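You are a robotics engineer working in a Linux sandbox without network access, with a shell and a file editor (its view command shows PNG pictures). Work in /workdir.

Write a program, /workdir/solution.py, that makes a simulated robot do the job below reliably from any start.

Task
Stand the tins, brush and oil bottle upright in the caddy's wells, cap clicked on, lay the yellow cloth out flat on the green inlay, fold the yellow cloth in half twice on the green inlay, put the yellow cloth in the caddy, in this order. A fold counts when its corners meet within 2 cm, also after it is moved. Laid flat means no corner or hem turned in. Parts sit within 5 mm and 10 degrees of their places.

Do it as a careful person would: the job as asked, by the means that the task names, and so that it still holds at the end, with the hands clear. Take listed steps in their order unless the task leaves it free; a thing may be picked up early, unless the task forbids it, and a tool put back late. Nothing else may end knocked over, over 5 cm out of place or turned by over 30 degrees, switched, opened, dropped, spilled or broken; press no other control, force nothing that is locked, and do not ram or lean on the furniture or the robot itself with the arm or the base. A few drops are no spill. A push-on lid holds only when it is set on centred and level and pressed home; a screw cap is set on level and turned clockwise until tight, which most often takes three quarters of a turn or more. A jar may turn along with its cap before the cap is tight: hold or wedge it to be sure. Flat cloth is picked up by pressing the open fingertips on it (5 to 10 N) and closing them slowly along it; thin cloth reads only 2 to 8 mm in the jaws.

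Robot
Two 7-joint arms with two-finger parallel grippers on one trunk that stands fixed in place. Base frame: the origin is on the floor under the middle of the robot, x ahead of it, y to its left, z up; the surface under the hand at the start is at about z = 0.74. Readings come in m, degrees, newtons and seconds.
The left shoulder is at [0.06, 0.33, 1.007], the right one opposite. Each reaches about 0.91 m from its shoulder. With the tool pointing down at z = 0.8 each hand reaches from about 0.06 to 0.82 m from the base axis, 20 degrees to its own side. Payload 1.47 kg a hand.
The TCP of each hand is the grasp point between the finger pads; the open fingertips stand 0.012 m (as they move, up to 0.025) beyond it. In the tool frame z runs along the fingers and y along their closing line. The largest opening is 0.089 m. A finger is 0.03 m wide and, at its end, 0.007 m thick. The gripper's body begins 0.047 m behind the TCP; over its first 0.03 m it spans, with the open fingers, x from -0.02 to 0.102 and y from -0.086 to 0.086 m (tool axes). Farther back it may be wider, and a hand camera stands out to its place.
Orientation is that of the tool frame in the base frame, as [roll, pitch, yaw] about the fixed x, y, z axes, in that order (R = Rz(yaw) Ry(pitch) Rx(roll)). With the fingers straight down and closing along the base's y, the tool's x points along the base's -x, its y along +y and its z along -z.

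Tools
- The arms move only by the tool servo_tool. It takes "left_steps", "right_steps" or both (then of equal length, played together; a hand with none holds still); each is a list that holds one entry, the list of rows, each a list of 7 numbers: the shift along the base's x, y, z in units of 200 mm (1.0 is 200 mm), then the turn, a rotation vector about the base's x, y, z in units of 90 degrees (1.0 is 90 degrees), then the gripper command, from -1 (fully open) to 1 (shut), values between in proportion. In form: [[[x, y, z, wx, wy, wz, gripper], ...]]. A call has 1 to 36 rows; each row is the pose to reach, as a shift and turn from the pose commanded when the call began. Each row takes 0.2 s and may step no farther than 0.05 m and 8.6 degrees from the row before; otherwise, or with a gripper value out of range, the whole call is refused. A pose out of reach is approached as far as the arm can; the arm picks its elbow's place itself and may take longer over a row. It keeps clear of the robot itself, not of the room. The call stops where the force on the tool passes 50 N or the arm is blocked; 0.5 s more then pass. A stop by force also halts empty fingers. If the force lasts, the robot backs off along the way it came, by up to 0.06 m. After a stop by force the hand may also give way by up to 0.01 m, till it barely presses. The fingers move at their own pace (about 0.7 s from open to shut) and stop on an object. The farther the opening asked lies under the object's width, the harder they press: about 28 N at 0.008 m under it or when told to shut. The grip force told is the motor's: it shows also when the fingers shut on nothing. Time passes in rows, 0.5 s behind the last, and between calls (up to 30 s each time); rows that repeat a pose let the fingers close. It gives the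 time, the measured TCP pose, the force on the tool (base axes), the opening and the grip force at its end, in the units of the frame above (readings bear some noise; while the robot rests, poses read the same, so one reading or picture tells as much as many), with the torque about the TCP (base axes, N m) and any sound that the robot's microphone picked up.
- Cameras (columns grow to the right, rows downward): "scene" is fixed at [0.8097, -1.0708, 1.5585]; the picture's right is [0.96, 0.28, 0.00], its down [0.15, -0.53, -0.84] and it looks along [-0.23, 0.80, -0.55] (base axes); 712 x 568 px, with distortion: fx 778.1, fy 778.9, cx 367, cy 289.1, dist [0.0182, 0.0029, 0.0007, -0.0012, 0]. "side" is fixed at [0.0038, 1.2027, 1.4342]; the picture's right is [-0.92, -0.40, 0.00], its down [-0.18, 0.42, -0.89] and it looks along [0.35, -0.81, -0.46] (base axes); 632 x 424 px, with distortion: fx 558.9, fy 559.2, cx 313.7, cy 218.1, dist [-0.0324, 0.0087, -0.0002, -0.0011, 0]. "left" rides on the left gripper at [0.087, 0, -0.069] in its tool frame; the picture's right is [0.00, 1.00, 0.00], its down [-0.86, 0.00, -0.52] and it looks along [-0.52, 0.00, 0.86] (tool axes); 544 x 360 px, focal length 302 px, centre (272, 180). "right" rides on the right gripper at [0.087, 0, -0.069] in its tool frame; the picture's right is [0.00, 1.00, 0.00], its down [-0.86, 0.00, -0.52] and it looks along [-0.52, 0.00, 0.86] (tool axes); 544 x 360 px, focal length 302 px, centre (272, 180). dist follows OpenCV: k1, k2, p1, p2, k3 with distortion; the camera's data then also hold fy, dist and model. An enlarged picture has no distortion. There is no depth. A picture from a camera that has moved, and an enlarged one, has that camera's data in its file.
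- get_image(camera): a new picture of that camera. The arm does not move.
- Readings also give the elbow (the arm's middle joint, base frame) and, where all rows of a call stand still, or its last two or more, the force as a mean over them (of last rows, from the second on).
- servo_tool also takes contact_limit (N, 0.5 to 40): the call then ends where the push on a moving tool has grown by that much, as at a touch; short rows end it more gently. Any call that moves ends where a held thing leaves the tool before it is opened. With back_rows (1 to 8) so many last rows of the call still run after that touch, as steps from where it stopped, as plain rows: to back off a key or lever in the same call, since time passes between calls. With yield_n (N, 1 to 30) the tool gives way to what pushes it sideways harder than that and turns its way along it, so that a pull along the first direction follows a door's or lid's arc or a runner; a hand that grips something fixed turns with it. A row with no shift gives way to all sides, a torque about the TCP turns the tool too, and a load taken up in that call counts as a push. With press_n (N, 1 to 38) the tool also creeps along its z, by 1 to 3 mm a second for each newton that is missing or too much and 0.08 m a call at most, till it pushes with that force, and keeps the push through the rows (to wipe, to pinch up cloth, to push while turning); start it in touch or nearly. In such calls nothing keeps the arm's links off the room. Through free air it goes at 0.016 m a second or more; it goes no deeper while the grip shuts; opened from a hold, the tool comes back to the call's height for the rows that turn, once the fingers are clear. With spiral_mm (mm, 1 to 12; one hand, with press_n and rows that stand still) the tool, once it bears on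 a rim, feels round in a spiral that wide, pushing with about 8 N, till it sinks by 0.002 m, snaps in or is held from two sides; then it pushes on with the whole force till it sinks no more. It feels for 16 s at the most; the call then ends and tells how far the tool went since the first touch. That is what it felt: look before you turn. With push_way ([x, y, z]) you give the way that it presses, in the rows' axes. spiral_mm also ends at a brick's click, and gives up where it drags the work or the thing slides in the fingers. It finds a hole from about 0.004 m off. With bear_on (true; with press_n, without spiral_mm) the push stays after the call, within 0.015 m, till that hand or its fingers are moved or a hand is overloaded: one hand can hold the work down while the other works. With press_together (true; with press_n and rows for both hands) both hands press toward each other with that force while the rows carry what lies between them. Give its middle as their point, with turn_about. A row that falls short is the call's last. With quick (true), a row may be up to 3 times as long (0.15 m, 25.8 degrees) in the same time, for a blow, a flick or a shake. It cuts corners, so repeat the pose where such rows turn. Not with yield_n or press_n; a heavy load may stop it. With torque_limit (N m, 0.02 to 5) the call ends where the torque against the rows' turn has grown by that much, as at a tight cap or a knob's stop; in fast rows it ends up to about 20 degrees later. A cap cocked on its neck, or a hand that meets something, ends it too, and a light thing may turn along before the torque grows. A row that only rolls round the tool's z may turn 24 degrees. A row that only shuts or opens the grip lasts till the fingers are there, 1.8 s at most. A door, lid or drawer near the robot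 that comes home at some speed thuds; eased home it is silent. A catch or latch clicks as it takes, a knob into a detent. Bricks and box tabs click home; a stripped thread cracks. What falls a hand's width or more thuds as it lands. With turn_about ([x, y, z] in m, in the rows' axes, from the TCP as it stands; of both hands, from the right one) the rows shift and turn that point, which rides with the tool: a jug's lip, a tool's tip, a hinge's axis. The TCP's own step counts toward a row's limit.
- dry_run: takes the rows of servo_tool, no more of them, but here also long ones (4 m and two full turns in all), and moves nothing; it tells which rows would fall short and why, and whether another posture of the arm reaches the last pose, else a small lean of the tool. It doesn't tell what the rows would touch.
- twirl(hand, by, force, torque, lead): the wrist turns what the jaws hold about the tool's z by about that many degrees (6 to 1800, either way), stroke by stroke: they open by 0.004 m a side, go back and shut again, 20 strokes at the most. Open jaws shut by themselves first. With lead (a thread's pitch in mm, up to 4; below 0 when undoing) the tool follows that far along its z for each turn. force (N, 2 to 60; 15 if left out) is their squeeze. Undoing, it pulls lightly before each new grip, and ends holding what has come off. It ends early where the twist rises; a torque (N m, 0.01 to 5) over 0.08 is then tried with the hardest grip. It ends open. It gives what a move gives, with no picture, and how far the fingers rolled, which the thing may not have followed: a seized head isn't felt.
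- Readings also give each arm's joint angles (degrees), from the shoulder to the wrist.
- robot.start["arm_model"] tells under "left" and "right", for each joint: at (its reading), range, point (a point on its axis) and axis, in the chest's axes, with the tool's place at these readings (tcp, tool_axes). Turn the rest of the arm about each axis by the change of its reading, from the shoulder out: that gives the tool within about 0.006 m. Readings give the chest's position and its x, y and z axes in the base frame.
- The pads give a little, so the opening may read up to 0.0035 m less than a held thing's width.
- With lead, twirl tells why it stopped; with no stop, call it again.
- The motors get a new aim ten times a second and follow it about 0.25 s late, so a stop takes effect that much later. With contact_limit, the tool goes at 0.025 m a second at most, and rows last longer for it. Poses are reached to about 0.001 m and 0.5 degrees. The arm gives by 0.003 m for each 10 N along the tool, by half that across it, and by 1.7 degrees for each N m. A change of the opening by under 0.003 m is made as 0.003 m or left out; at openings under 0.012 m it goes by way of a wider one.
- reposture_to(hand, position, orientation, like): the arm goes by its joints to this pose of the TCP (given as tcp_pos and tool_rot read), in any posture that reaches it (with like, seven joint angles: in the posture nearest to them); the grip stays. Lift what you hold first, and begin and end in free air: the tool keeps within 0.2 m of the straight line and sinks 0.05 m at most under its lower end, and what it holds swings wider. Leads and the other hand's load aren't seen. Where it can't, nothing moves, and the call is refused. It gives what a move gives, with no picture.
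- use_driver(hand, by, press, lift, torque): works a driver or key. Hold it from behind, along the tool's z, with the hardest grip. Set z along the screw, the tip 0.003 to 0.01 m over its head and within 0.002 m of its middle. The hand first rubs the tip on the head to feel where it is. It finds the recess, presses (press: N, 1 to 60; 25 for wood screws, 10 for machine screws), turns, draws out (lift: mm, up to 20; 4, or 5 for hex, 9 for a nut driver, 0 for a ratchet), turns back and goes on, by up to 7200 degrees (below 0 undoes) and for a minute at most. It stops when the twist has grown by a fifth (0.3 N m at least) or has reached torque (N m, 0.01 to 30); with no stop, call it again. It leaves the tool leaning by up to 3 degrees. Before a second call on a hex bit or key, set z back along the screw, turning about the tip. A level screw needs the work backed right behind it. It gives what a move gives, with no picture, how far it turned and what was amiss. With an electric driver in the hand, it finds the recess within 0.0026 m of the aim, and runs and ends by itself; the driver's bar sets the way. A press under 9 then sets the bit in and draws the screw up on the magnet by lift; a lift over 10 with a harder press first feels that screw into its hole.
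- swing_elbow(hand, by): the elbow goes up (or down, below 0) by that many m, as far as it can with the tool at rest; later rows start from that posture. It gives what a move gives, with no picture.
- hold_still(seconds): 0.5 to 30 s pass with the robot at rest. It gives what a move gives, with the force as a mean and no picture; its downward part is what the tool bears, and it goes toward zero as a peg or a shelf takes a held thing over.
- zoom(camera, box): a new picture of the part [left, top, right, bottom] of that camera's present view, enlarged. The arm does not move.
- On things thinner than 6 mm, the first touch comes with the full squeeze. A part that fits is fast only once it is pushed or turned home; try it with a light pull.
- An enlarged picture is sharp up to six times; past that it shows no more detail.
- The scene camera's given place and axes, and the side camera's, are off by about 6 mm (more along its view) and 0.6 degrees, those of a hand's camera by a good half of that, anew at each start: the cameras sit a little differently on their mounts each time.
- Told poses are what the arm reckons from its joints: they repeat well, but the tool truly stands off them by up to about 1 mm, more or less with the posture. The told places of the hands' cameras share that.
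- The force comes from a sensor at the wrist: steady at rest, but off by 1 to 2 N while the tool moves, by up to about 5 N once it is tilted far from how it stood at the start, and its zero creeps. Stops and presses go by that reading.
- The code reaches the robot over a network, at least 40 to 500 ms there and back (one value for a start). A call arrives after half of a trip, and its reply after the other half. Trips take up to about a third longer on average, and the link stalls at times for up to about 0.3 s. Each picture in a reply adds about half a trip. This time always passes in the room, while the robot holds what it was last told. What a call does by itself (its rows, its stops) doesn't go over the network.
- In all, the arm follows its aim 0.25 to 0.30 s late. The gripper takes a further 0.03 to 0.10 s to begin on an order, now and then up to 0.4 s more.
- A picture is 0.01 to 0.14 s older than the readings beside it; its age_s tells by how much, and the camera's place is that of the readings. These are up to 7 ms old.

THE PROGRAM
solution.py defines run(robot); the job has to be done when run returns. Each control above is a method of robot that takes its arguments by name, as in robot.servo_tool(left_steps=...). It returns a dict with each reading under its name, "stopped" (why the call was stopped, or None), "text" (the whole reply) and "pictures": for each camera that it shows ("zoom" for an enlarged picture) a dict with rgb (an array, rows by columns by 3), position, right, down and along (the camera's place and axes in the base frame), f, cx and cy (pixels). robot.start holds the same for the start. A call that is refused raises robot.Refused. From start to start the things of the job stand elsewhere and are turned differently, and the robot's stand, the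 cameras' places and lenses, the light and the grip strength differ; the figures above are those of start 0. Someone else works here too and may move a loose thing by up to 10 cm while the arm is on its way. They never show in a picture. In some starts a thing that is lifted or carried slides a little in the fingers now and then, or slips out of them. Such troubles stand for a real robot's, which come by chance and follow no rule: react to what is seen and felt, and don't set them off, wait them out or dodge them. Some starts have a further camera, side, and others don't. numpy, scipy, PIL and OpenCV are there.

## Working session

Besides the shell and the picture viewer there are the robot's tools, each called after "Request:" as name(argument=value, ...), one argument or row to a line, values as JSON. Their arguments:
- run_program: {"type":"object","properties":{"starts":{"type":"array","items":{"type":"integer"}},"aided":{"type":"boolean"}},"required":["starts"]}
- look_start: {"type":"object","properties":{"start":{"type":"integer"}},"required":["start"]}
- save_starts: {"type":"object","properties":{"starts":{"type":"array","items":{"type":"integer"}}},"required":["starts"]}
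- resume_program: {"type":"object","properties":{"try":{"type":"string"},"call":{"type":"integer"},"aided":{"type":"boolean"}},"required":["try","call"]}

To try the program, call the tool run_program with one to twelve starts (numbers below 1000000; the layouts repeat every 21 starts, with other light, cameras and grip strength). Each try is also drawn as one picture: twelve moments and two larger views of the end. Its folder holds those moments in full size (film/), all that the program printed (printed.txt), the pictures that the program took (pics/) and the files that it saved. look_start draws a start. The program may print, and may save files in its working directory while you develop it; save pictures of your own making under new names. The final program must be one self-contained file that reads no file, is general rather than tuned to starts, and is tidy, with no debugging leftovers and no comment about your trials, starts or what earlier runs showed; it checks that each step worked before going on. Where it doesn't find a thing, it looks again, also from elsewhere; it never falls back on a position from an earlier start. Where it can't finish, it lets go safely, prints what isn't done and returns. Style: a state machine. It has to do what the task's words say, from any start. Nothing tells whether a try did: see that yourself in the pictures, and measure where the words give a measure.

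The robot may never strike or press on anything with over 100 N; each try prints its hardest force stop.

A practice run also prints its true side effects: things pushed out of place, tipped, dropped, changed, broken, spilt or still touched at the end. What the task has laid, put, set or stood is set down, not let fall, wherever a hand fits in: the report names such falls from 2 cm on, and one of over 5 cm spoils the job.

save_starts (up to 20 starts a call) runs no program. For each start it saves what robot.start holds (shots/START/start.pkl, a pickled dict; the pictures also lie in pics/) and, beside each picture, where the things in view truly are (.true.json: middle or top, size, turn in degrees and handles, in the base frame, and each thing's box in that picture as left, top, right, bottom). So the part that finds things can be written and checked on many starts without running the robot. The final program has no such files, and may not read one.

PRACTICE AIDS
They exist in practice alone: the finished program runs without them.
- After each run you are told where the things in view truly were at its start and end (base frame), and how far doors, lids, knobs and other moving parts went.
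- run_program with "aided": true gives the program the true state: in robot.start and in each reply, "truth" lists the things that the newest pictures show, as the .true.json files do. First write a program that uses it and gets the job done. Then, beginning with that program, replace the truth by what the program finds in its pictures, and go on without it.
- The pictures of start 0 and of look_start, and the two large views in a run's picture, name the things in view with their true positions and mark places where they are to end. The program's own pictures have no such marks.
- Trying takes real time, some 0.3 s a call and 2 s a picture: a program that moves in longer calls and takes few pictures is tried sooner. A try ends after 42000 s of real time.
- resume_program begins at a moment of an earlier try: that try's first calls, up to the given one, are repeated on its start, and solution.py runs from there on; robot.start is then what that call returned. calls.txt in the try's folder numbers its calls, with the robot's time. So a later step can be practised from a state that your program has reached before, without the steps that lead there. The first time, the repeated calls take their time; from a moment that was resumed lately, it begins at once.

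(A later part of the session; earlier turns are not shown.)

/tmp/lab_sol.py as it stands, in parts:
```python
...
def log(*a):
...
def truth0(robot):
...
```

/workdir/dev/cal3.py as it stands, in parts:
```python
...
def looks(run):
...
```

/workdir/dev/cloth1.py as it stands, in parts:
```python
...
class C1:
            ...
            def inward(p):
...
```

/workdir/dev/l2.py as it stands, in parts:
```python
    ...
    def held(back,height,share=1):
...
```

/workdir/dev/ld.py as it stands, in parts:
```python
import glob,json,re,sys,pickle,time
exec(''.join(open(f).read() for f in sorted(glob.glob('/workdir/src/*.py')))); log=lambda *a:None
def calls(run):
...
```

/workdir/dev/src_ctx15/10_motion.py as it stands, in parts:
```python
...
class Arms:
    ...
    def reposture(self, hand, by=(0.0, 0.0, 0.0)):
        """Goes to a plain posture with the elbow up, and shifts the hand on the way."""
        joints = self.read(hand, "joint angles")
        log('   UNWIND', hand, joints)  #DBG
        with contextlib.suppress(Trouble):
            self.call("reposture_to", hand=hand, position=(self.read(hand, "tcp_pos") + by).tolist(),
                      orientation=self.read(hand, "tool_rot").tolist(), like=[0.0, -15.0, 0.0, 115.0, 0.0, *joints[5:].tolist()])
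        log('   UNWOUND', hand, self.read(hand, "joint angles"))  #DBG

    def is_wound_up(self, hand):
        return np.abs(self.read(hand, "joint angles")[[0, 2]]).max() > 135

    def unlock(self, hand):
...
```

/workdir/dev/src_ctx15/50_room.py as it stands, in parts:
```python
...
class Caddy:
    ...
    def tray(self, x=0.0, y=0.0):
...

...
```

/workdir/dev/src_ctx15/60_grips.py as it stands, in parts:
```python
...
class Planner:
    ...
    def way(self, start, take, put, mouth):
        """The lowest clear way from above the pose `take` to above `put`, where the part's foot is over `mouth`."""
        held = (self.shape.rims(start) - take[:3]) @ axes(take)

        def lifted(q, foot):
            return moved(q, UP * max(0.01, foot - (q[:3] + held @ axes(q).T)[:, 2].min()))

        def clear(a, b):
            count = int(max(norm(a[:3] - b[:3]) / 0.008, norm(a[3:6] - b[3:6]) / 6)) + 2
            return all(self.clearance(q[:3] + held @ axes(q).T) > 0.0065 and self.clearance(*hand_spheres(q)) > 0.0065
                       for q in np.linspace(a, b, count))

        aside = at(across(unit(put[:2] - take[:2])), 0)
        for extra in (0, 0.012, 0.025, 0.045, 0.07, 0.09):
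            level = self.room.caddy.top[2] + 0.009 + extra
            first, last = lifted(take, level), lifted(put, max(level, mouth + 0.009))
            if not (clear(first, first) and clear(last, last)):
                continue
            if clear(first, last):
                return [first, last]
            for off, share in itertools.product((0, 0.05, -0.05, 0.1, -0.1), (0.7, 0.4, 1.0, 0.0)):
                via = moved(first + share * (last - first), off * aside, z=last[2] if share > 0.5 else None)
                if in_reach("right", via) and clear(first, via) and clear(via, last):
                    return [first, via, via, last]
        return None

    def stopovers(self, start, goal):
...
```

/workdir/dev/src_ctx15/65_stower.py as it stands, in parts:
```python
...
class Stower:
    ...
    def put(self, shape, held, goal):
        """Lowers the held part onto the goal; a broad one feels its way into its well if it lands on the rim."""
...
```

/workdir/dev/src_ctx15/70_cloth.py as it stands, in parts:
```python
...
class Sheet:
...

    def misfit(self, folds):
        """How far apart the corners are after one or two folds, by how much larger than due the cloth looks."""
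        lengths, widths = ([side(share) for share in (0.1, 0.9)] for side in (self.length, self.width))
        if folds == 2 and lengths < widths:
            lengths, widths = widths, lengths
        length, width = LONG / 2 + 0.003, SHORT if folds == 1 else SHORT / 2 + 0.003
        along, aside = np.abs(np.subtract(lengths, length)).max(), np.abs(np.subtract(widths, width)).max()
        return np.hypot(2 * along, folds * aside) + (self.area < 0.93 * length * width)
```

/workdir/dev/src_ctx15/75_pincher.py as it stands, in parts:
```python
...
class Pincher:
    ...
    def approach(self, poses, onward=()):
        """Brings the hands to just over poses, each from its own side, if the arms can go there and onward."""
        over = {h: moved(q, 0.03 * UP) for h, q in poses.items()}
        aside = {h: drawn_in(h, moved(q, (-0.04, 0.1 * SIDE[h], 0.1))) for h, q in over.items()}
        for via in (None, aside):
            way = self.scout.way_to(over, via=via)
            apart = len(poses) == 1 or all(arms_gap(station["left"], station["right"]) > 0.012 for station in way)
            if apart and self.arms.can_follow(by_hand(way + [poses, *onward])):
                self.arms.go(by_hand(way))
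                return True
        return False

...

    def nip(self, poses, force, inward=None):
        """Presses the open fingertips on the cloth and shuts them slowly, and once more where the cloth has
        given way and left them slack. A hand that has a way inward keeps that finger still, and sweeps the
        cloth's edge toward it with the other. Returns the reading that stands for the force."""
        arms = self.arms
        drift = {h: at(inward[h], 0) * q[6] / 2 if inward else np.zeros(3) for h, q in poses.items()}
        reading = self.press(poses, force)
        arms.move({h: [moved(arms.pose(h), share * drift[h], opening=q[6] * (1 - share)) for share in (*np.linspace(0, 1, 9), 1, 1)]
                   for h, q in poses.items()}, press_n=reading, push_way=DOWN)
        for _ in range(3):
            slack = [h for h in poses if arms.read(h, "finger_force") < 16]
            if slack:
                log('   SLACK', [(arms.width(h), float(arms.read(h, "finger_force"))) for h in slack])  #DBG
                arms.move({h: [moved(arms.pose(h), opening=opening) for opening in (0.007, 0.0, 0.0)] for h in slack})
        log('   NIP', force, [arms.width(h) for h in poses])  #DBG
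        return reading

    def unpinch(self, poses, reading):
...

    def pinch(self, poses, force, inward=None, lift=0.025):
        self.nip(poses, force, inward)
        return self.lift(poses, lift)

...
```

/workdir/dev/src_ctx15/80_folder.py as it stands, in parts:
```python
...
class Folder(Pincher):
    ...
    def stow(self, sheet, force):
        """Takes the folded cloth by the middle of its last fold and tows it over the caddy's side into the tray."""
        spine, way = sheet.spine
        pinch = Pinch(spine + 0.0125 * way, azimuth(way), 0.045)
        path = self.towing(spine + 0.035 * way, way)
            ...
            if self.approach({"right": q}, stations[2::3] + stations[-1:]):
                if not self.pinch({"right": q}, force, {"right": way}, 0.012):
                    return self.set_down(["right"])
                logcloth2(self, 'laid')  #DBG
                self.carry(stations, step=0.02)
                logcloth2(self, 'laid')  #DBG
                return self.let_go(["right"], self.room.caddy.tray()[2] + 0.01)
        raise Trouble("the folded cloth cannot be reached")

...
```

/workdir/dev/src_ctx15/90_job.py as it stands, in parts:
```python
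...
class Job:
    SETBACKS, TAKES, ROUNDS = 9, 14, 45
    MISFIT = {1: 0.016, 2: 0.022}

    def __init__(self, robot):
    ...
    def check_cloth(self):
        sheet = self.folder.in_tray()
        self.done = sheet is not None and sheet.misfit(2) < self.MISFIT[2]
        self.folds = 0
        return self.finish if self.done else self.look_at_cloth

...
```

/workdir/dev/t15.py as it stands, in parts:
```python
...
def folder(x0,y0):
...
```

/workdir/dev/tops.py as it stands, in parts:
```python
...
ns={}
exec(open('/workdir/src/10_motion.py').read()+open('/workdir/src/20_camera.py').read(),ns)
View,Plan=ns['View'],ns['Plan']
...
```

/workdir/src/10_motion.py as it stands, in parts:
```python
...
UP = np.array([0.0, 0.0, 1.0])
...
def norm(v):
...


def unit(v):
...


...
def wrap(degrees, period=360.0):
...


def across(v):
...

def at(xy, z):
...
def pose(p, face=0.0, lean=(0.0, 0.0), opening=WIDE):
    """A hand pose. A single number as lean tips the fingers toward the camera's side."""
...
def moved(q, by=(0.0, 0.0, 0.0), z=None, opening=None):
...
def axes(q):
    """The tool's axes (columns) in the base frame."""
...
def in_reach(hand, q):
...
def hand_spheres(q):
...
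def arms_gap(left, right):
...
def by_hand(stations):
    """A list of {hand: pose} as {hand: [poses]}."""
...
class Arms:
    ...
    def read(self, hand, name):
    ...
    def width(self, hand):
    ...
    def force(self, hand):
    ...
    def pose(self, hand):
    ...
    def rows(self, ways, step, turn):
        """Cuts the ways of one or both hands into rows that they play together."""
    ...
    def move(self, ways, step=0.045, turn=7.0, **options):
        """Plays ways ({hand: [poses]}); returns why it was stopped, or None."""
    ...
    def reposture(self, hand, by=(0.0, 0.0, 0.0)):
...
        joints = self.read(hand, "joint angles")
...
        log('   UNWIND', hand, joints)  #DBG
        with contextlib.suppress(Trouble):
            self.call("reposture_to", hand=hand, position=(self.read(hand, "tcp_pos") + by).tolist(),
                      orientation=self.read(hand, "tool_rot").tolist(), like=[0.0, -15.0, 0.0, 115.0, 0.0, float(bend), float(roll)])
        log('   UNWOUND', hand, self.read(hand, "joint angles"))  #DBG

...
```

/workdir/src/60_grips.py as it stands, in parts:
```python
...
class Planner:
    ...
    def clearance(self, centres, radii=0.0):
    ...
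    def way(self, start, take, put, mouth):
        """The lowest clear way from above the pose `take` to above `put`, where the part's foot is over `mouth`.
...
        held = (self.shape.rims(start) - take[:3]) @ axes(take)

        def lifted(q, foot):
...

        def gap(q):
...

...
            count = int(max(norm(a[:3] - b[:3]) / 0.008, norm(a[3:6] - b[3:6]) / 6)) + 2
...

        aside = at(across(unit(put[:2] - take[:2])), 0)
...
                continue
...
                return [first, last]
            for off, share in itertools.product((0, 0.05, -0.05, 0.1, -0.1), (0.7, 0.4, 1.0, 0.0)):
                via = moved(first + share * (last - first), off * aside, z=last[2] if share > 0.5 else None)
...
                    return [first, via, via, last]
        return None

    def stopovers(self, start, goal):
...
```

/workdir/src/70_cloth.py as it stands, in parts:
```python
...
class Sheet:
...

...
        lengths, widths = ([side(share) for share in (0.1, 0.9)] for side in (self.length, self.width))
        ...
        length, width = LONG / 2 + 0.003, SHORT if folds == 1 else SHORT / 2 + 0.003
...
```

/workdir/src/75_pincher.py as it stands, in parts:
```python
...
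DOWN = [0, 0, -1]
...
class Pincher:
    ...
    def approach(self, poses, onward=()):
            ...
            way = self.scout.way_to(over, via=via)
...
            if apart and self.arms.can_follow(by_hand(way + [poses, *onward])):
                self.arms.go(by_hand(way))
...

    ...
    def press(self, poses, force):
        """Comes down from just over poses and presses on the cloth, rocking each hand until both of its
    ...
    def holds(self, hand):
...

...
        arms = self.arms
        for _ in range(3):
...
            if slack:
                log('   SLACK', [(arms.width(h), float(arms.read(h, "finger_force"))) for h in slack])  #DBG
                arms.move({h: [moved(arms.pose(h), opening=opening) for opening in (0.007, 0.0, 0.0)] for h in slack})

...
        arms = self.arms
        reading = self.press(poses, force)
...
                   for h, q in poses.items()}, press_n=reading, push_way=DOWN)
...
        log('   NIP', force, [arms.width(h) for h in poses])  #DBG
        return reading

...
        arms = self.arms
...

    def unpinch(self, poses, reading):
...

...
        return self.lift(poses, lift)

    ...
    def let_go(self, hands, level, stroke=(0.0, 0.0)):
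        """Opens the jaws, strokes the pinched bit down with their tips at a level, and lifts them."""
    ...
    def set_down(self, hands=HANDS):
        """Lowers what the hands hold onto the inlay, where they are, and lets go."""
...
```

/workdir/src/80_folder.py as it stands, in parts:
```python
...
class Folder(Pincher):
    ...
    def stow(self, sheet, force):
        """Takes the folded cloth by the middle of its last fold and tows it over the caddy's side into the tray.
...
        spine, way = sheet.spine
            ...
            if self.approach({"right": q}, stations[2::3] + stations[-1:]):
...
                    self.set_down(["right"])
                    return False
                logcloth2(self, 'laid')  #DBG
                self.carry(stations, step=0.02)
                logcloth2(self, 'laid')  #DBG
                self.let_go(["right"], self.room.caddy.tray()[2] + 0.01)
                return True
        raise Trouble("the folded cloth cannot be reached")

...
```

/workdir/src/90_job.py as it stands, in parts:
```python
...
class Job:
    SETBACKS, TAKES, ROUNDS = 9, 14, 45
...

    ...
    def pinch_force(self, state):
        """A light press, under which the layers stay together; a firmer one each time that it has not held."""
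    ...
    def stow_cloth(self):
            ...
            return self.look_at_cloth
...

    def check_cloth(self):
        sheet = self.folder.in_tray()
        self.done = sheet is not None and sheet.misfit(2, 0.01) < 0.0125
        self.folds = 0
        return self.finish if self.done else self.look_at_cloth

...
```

```bash
cd /workdir; cp -r src dev/src_ctx15; python3 - <<'E'
import re
def sub(f,a,b):
    p='/workdir/src/'+f; s=open(p).read(); assert s.count(a)==1,(f,a,s.count(a)); open(p,'w').write(s.replace(a,b))
# flipped wrist
sub('10_motion.py','''        """Goes to a plain posture with the elbow up, and shifts the hand on the way."""
        joints = self.read(hand, "joint angles")
''','''        """Goes to a plain posture with the elbow up and the wrist the right way round, and shifts the hand on the way."""
        joints = self.read(hand, "joint angles")
        bend, roll = (-joints[5], wrap(joints[6] + 180)) if abs(joints[4]) > 100 and joints[5] < 0 else joints[5:]
''')
sub('10_motion.py','like=[0.0, -15.0, 0.0, 115.0, 0.0, *joints[5:].tolist()])','like=[0.0, -15.0, 0.0, 115.0, 0.0, float(bend), float(roll)])')
sub('10_motion.py','''        return np.abs(self.read(hand, "joint angles")[[0, 2]]).max() > 135
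''','''        joints = self.read(hand, "joint angles")
        return np.abs(joints[[0, 2]]).max() > 135 or (abs(joints[4]) > 100 and joints[5] < 0)
''')
# carrying
sub('60_grips.py','''        """The lowest clear way from above the pose `take` to above `put`, where the part's foot is over `mouth`."""''',
'''        """The lowest clear way from above the pose `take` to above `put`, where the part's foot is over `mouth`.
        It leaves the part room to slide a little in the fingers."""''')
sub('60_grips.py','''        def clear(a, b):
            count = int(max(norm(a[:3] - b[:3]) / 0.008, norm(a[3:6] - b[3:6]) / 6)) + 2
            return all(self.clearance(q[:3] + held @ axes(q).T) > 0.0065 and self.clearance(*hand_spheres(q)) > 0.0065
                       for q in np.linspace(a, b, count))

        aside = at(across(unit(put[:2] - take[:2])), 0)
        for extra in (0, 0.012, 0.025, 0.045, 0.07, 0.09):
            level = self.room.caddy.top[2] + 0.009 + extra
            first, last = lifted(take, level), lifted(put, max(level, mouth + 0.009))
            if not (clear(first, first) and clear(last, last)):
                continue
            if clear(first, last):
                return [first, last]
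            for off, share in itertools.product((0, 0.05, -0.05, 0.1, -0.1), (0.7, 0.4, 1.0, 0.0)):
                via = moved(first + share * (last - first), off * aside, z=last[2] if share > 0.5 else None)
                if in_reach("right", via) and clear(first, via) and clear(via, last):
                    return [first, via, via, last]
        return None
''','''        def gap(q):
            return self.clearance(q[:3] + held @ axes(q).T)

        def clear(a, b, least):
            count = int(max(norm(a[:3] - b[:3]) / 0.008, norm(a[3:6] - b[3:6]) / 6)) + 2
            return all(gap(q) > least and self.clearance(*hand_spheres(q)) > 0.0065 for q in np.linspace(a, b, count))

        aside = at(across(unit(put[:2] - take[:2])), 0)
        for extra, roomy in itertools.product((0, 0.017, 0.037, 0.06, 0.08), (0.015, 0.0)):
            level = self.room.caddy.top[2] + 0.018 + extra
            first, last = lifted(take, level), lifted(put, max(level, mouth + 0.012))
            least = max(0.0065, min(roomy, gap(first) - 0.001, gap(last) - 0.001))
            if not (clear(first, first, least) and clear(last, last, least)):
                continue
            if clear(first, last, least):
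                return [first, last]
            for off, share in itertools.product((0, 0.05, -0.05, 0.1, -0.1), (0.7, 0.4, 1.0, 0.0)):
                via = moved(first + share * (last - first), off * aside, z=last[2] if share > 0.5 else None)
                if in_reach("right", via) and clear(first, via, least) and clear(via, last, least):
                    return [first, via, via, last]
        return None
''')
# approach: dense check
sub('75_pincher.py','''            apart = len(poses) == 1 or all(arms_gap(station["left"], station["right"]) > 0.012 for station in way)
''','''            rows = self.arms.rows(by_hand(way), 0.025, 12)
            apart = len(poses) == 1 or all(arms_gap(*pair) > 0.01 for pair in zip(rows["left"], rows["right"]))
''')
# nip / scoop
sub('75_pincher.py','''    def nip(self, poses, force, inward=None):
        """Presses the open fingertips on the cloth and shuts them slowly, and once more where the cloth has
        given way and left them slack. A hand that has a way inward keeps that finger still, and sweeps the
        cloth's edge toward it with the other. Returns the reading that stands for the force."""
        arms = self.arms
        drift = {h: at(inward[h], 0) * q[6] / 2 if inward else np.zeros(3) for h, q in poses.items()}
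        reading = self.press(poses, force)
        arms.move({h: [moved(arms.pose(h), share * drift[h], opening=q[6] * (1 - share)) for share in (*np.linspace(0, 1, 9), 1, 1)]
                   for h, q in poses.items()}, press_n=reading, push_way=DOWN)
        for _ in range(3):
            slack = [h for h in poses if arms.read(h, "finger_force") < 16]
            if slack:
                log('   SLACK', [(arms.width(h), float(arms.read(h, "finger_force"))) for h in slack])  #DBG
                arms.move({h: [moved(arms.pose(h), opening=opening) for opening in (0.007, 0.0, 0.0)] for h in slack})
        log('   NIP', force, [arms.width(h) for h in poses])  #DBG
        return reading
''','''    def tighten(self, hands):
        """Shuts the jaws once more where the cloth has given way and left them slack."""
        arms = self.arms
        for _ in range(3):
            slack = [h for h in hands if arms.read(h, "finger_force") < 16]
            if slack:
                log('   SLACK', [(arms.width(h), float(arms.read(h, "finger_force"))) for h in slack])  #DBG
                arms.move({h: [moved(arms.pose(h), opening=opening) for opening in (0.007, 0.0, 0.0)] for h in slack})

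    def nip(self, poses, force):
        """Presses the open fingertips on the cloth and shuts them slowly. Returns the reading that stands for the force."""
        arms = self.arms
        reading = self.press(poses, force)
        arms.move({h: [moved(arms.pose(h), opening=share * q[6]) for share in (*np.linspace(1, 0, 9), 0, 0)]
                   for h, q in poses.items()}, press_n=reading, push_way=DOWN)
        self.tighten(poses)
        log('   NIP', force, [arms.width(h) for h in poses])  #DBG
        return reading

    def scoop(self, hand, q, inward, force):
        """Sweeps the cloth's edge toward the inner finger, which stays still, and squeezes it only once the
        fingertips are off the table, so that the layers do not slide on each other. Tells whether it is held."""
        arms = self.arms
        reading = self.press({hand: q}, force)
        arms.move({hand: [moved(arms.pose(hand), at(inward, 0) * (q[6] - opening) / 2, opening=opening)
                          for opening in (*np.linspace(q[6], 0.014, 7), 0.014, 0.014)]}, press_n=reading, push_way=DOWN)
        raised = moved(arms.pose(hand), 0.008 * UP)
        arms.move({hand: [raised] + [moved(raised, opening=0.0)] * 2})
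        self.tighten([hand])
        log('   PINCH', 0.0, [arms.width(hand)])  #DBG
        return self.holds(hand)
''')
sub('75_pincher.py','''    def pinch(self, poses, force, inward=None, lift=0.025):
        self.nip(poses, force, inward)
''','''    def pinch(self, poses, force, lift=0.025):
        self.nip(poses, force)
''')
sub('80_folder.py','''        """Takes the folded cloth by the middle of its last fold and tows it over the caddy's side into the tray."""''',
'''        """Takes the folded cloth by the middle of its last fold and tows it over the caddy's side into the tray.
        Tells whether it was taken."""''')
sub('80_folder.py','''                if not self.pinch({"right": q}, force, {"right": way}, 0.012):
                    return self.set_down(["right"])
''','''                if not self.scoop("right", q, way, force):
                    self.set_down(["right"])
                    return False
''')
sub('80_folder.py','''                return self.let_go(["right"], self.room.caddy.tray()[2] + 0.01)
''','''                self.let_go(["right"], self.room.caddy.tray()[2] + 0.01)
                return True
''')
sub('90_job.py','''        self.folder.stow(self.sheet, self.pinch_force(self.stow_cloth) + 0.5)
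        return self.check_cloth
''','''        taken = self.folder.stow(self.sheet, self.pinch_force(self.stow_cloth) + 0.5)
        return self.check_cloth if taken else self.look_at_cloth
''')
sub('90_job.py','MISFIT = {1: 0.016, 2: 0.022}','MISFIT = {1: 0.016, 2: 0.015}')
sub('90_job.py','sheet.misfit(2) < self.MISFIT[2]\n','sheet.misfit(2, 0.01) < 0.0125\n')
sub('70_cloth.py','''    def misfit(self, folds):
        """How far apart the corners are after one or two folds, by how much larger than due the cloth looks."""''',
'''    def misfit(self, folds, hidden=0.0):
        """How far apart the corners are after one or two folds, by how much the cloth's size is off what is due.
        So much of its length and width may be hidden."""''')
sub('70_cloth.py','''        along, aside = np.abs(np.subtract(lengths, length)).max(), np.abs(np.subtract(widths, width)).max()
        return np.hypot(2 * along, folds * aside) + (self.area < 0.93 * length * width)''',
'''        along, aside = (max(0, max(sizes) - due, due - hidden - min(sizes)) for sizes, due in ((lengths, length), (widths, width)))
        return np.hypot(2 * along, folds * aside) + (self.area < 0.93 * (length - hidden) * (width - hidden))''')
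E
cat > dev/rigid.py <<'E'
class Lab(Job):
    def find_inlay(self): return self.finish
def run(robot):
    truth0(robot); J=Lab(robot); J.run(); print(int(_time.time()-_T0))
E
dev/mk.sh dev/rigid.py; cat src/20_camera.py | sed -n 1,119p; cat src/30_edges.py | head -30
```

```text
# ----------------------------------------------------------------------------
# Pictures
# ----------------------------------------------------------------------------

class View:
    """A picture together with the place of its camera."""

    def __init__(self, picture, tool=None, correction=None, grey=None):
        self.rgb = np.ascontiguousarray(picture["rgb"])
        self.grey = usual_grey(self.rgb) if grey is None else grey
        self.position = np.array(picture["position"], float)
        self.axes = np.array([picture["right"], picture["down"], picture["along"]], float).T
        self.focal = np.array([picture["f"], picture.get("fy", picture["f"])], float)
        self.centre = np.array([picture["cx"], picture["cy"]], float) - 0.5
        self.distortion = np.array(picture.get("dist", np.zeros(5)), float)
        self.tool = tool
        self.told = self.position, self.axes
        if correction is not None:
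            self.correct(correction)

    def correct(self, correction):
        """Applies a shift and a turn, both in the camera's own axes, to its told place."""
        position, frame = self.told
        self.position = position + frame @ correction[:3]
        self.axes = frame @ Rotation.from_rotvec(correction[3:6]).as_matrix()

    def project(self, points):
        local = (np.asarray(points, float) - self.position) @ self.axes
        xy = local[..., :2] / np.maximum(local[..., 2:], 1e-4)
        if self.distortion.any():
            k1, k2, p1, p2, k3 = self.distortion
            x, y = np.clip(xy[..., 0], -1.2, 1.2), np.clip(xy[..., 1], -1.2, 1.2)
            r2 = x * x + y * y
            radial = 1 + r2 * (k1 + r2 * (k2 + r2 * k3))
            xy = np.stack([x * radial + 2 * p1 * x * y + p2 * (r2 + 2 * x * x),
                           y * radial + p1 * (r2 + 2 * y * y) + 2 * p2 * x * y], -1)
        return xy * self.focal + self.centre

    def rays(self, pixels):
        xy = (np.asarray(pixels, float) - self.centre) / self.focal
        if self.distortion.any():
            xy = cv2.undistortPoints(xy.reshape(-1, 1, 2), np.eye(3), self.distortion).reshape(xy.shape)
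        return np.concatenate([xy, np.ones_like(xy[..., :1])], -1) @ self.axes.T

    def on_level(self, pixels, z):
        """Where the pixels' rays meet the height z."""
        rays = self.rays(pixels)
        return self.position + rays * ((z - self.position[2]) / np.minimum(rays[..., 2:], -1e-3))

    def shows(self, points, margin=0):
        u = self.project(points)
        height, width = self.rgb.shape[:2]
        return ((u[..., 0] > margin) & (u[..., 0] < width - 1 - margin)
                & (u[..., 1] > margin) & (u[..., 1] < height - 1 - margin))

    def sees(self, points):
        """Which points are in the picture and not behind the camera's own fingers."""
        return self.shows(points, 3) & (self.sample(self.clear, points) > 0.99)

    def sample(self, image, points):
        """The values of an image of this view's size where the points appear."""
        u = np.clip(self.project(points), -9, 9999).astype(np.float32)
        if u.ndim == 2:
            u = np.vstack([u, [(0, 0)]]).astype(np.float32)[None]
            return cv2.remap(image, u, None, cv2.INTER_LINEAR)[0, :-1]
        return cv2.remap(image, u, None, cv2.INTER_LINEAR)

    def tones(self):
        return cv2.GaussianBlur(self.rgb.astype(np.float32), (0, 0), 0.9) / np.float32(self.rgb.mean() + 10)

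    def colours(self):
        """How far each pixel is of each named colour (0 to 1), with the table's colour taken as grey."""
        r, g, b, light = shares(self.rgb * (100 / self.grey))
        light = light / 100
        plain = ramp(np.abs(r - g), 0.07, 0.04) * ramp(np.abs(r - b - 0.02), 0.1, 0.06)
        maps = {"red": ramp(r - g, 0.15, 0.25),
                "yellow": ramp(r - b, 0.1, 0.2) * ramp(r - g, 0.22, 0.16) * ramp(r - g, -0.02, 0.03),
                "cream": plain * ramp(light + 8 * (r - b), 1.45, 1.95),
                "black": plain * ramp(light, 0.75, 0.5),
                "steel": plain * ramp(light, 0.5, 0.8),
                "tan": ramp(r - b, 0.05, 0.1) * ramp(r - b, 0.28, 0.22) * ramp(r - g, 0.0, 0.03),
                "blue": ramp(b - r, 0.12, 0.2) * ramp(b - g, 0.05, 0.11),
                "teal": ramp(b - r, 0.06, 0.11) * ramp(g - r, 0.04, 0.08) * ramp(b - g, 0.08, 0.05),
                "green": ramp(g - r, 0.03, 0.08) * ramp(g - b, 0.015, 0.045)}
        return {name: (image * self.clear).astype(np.float32) for name, image in maps.items()}

    def clear(self):
        """1 in the picture, but 0 where a hand camera's own fingers may hide the room."""
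        mask = np.zeros(self.rgb.shape[:2], np.uint8)
        if self.tool is not None:
            half, tip = self.tool[6] / 2, tip_length(self.tool[6])
            for s in (-1, 1):
                for ys, zs in (((half - 0.003, half + 0.014), (tip + 0.002, -0.03)),
                               ((half - 0.003, half + 0.035), (tip - 0.036, -0.055))):
                    box = np.array([(x, s * y, z) for x in (-0.018, 0.018) for y in ys for z in zs])
                    u = self.project(self.tool[:3] + box @ axes(self.tool).T)
                    cv2.fillConvexPoly(mask, cv2.convexHull(np.round(u).astype(np.int32)), 1)
        return 1 - cv2.dilate(mask, disc(1)).astype(np.float32)


class Plan:
    """A level grid on the table onto which pictures are laid; its rows run along x, its columns along y."""

    def __init__(self, low, high, cell):
        self.low, self.cell = np.array(low, float), cell
        self.shape = tuple(np.round((np.array(high) - self.low) / cell).astype(int))

    def points(self, z):
        i, j = np.indices(self.shape)
        return np.stack([self.low[0] + i * self.cell, self.low[1] + j * self.cell, np.full(self.shape, z)], -1)

    def place(self, index):
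        return self.low + np.asarray(index, float) * self.cell



# ----------------------------------------------------------------------------
# Fitting a model's edges to pictures
# ----------------------------------------------------------------------------

def edge_slopes(view, pixels, normals):
    """How steeply the colour changes along the normals at the pixels (any number of them a row)."""
    ends = [cv2.remap(view.tones, *np.moveaxis((pixels + s * normals[:, None]).astype(np.float32), -1, 0),
                      cv2.INTER_CUBIC, borderMode=cv2.BORDER_REPLICATE) for s in (-1, 1)]
    return np.linalg.norm(ends[1] - ends[0], axis=2)


def match_edges(view, points, tangents, slide, reach):
    """Slides the model over the picture by up to `slide` metres, then seeks each point's edge within `reach`.
    Returns the edges' pixels, their normals (in metres a pixel) and their weights."""
    u = view.project(points)
    t = view.project(points + 1e-3 * tangents) - u
    normals = np.stack([-t[:, 1], t[:, 0]], 1) / (np.linalg.norm(t, axis=1, keepdims=True) + 1e-9)
    metre = view.focal[0] / np.median(np.linalg.norm(points - view.position, axis=1))
    seen = view.sees(points)
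    if slide:
        steps = np.arange(0, slide * metre + 1, max(slide * metre / 16, 1.0))
        steps = np.concatenate([-steps[:0:-1], steps])
        shifts = np.stack(np.meshgrid(steps, steps), -1).reshape(-1, 2)
        slopes = edge_slopes(view, u[:, None] + shifts, normals * max(steps[1] - steps[0], 1))
        u = u + shifts[np.argmax(np.sqrt(slopes[seen]).sum(0))]
    span = max(reach * metre, 1.5)
    offsets = np.arange(-np.ceil(span + 1), np.ceil(span + 1) + 0.1, 0.5)
    slopes = edge_slopes(view, u[:, None] + offsets[:, None] * normals[:, None], normals)
```

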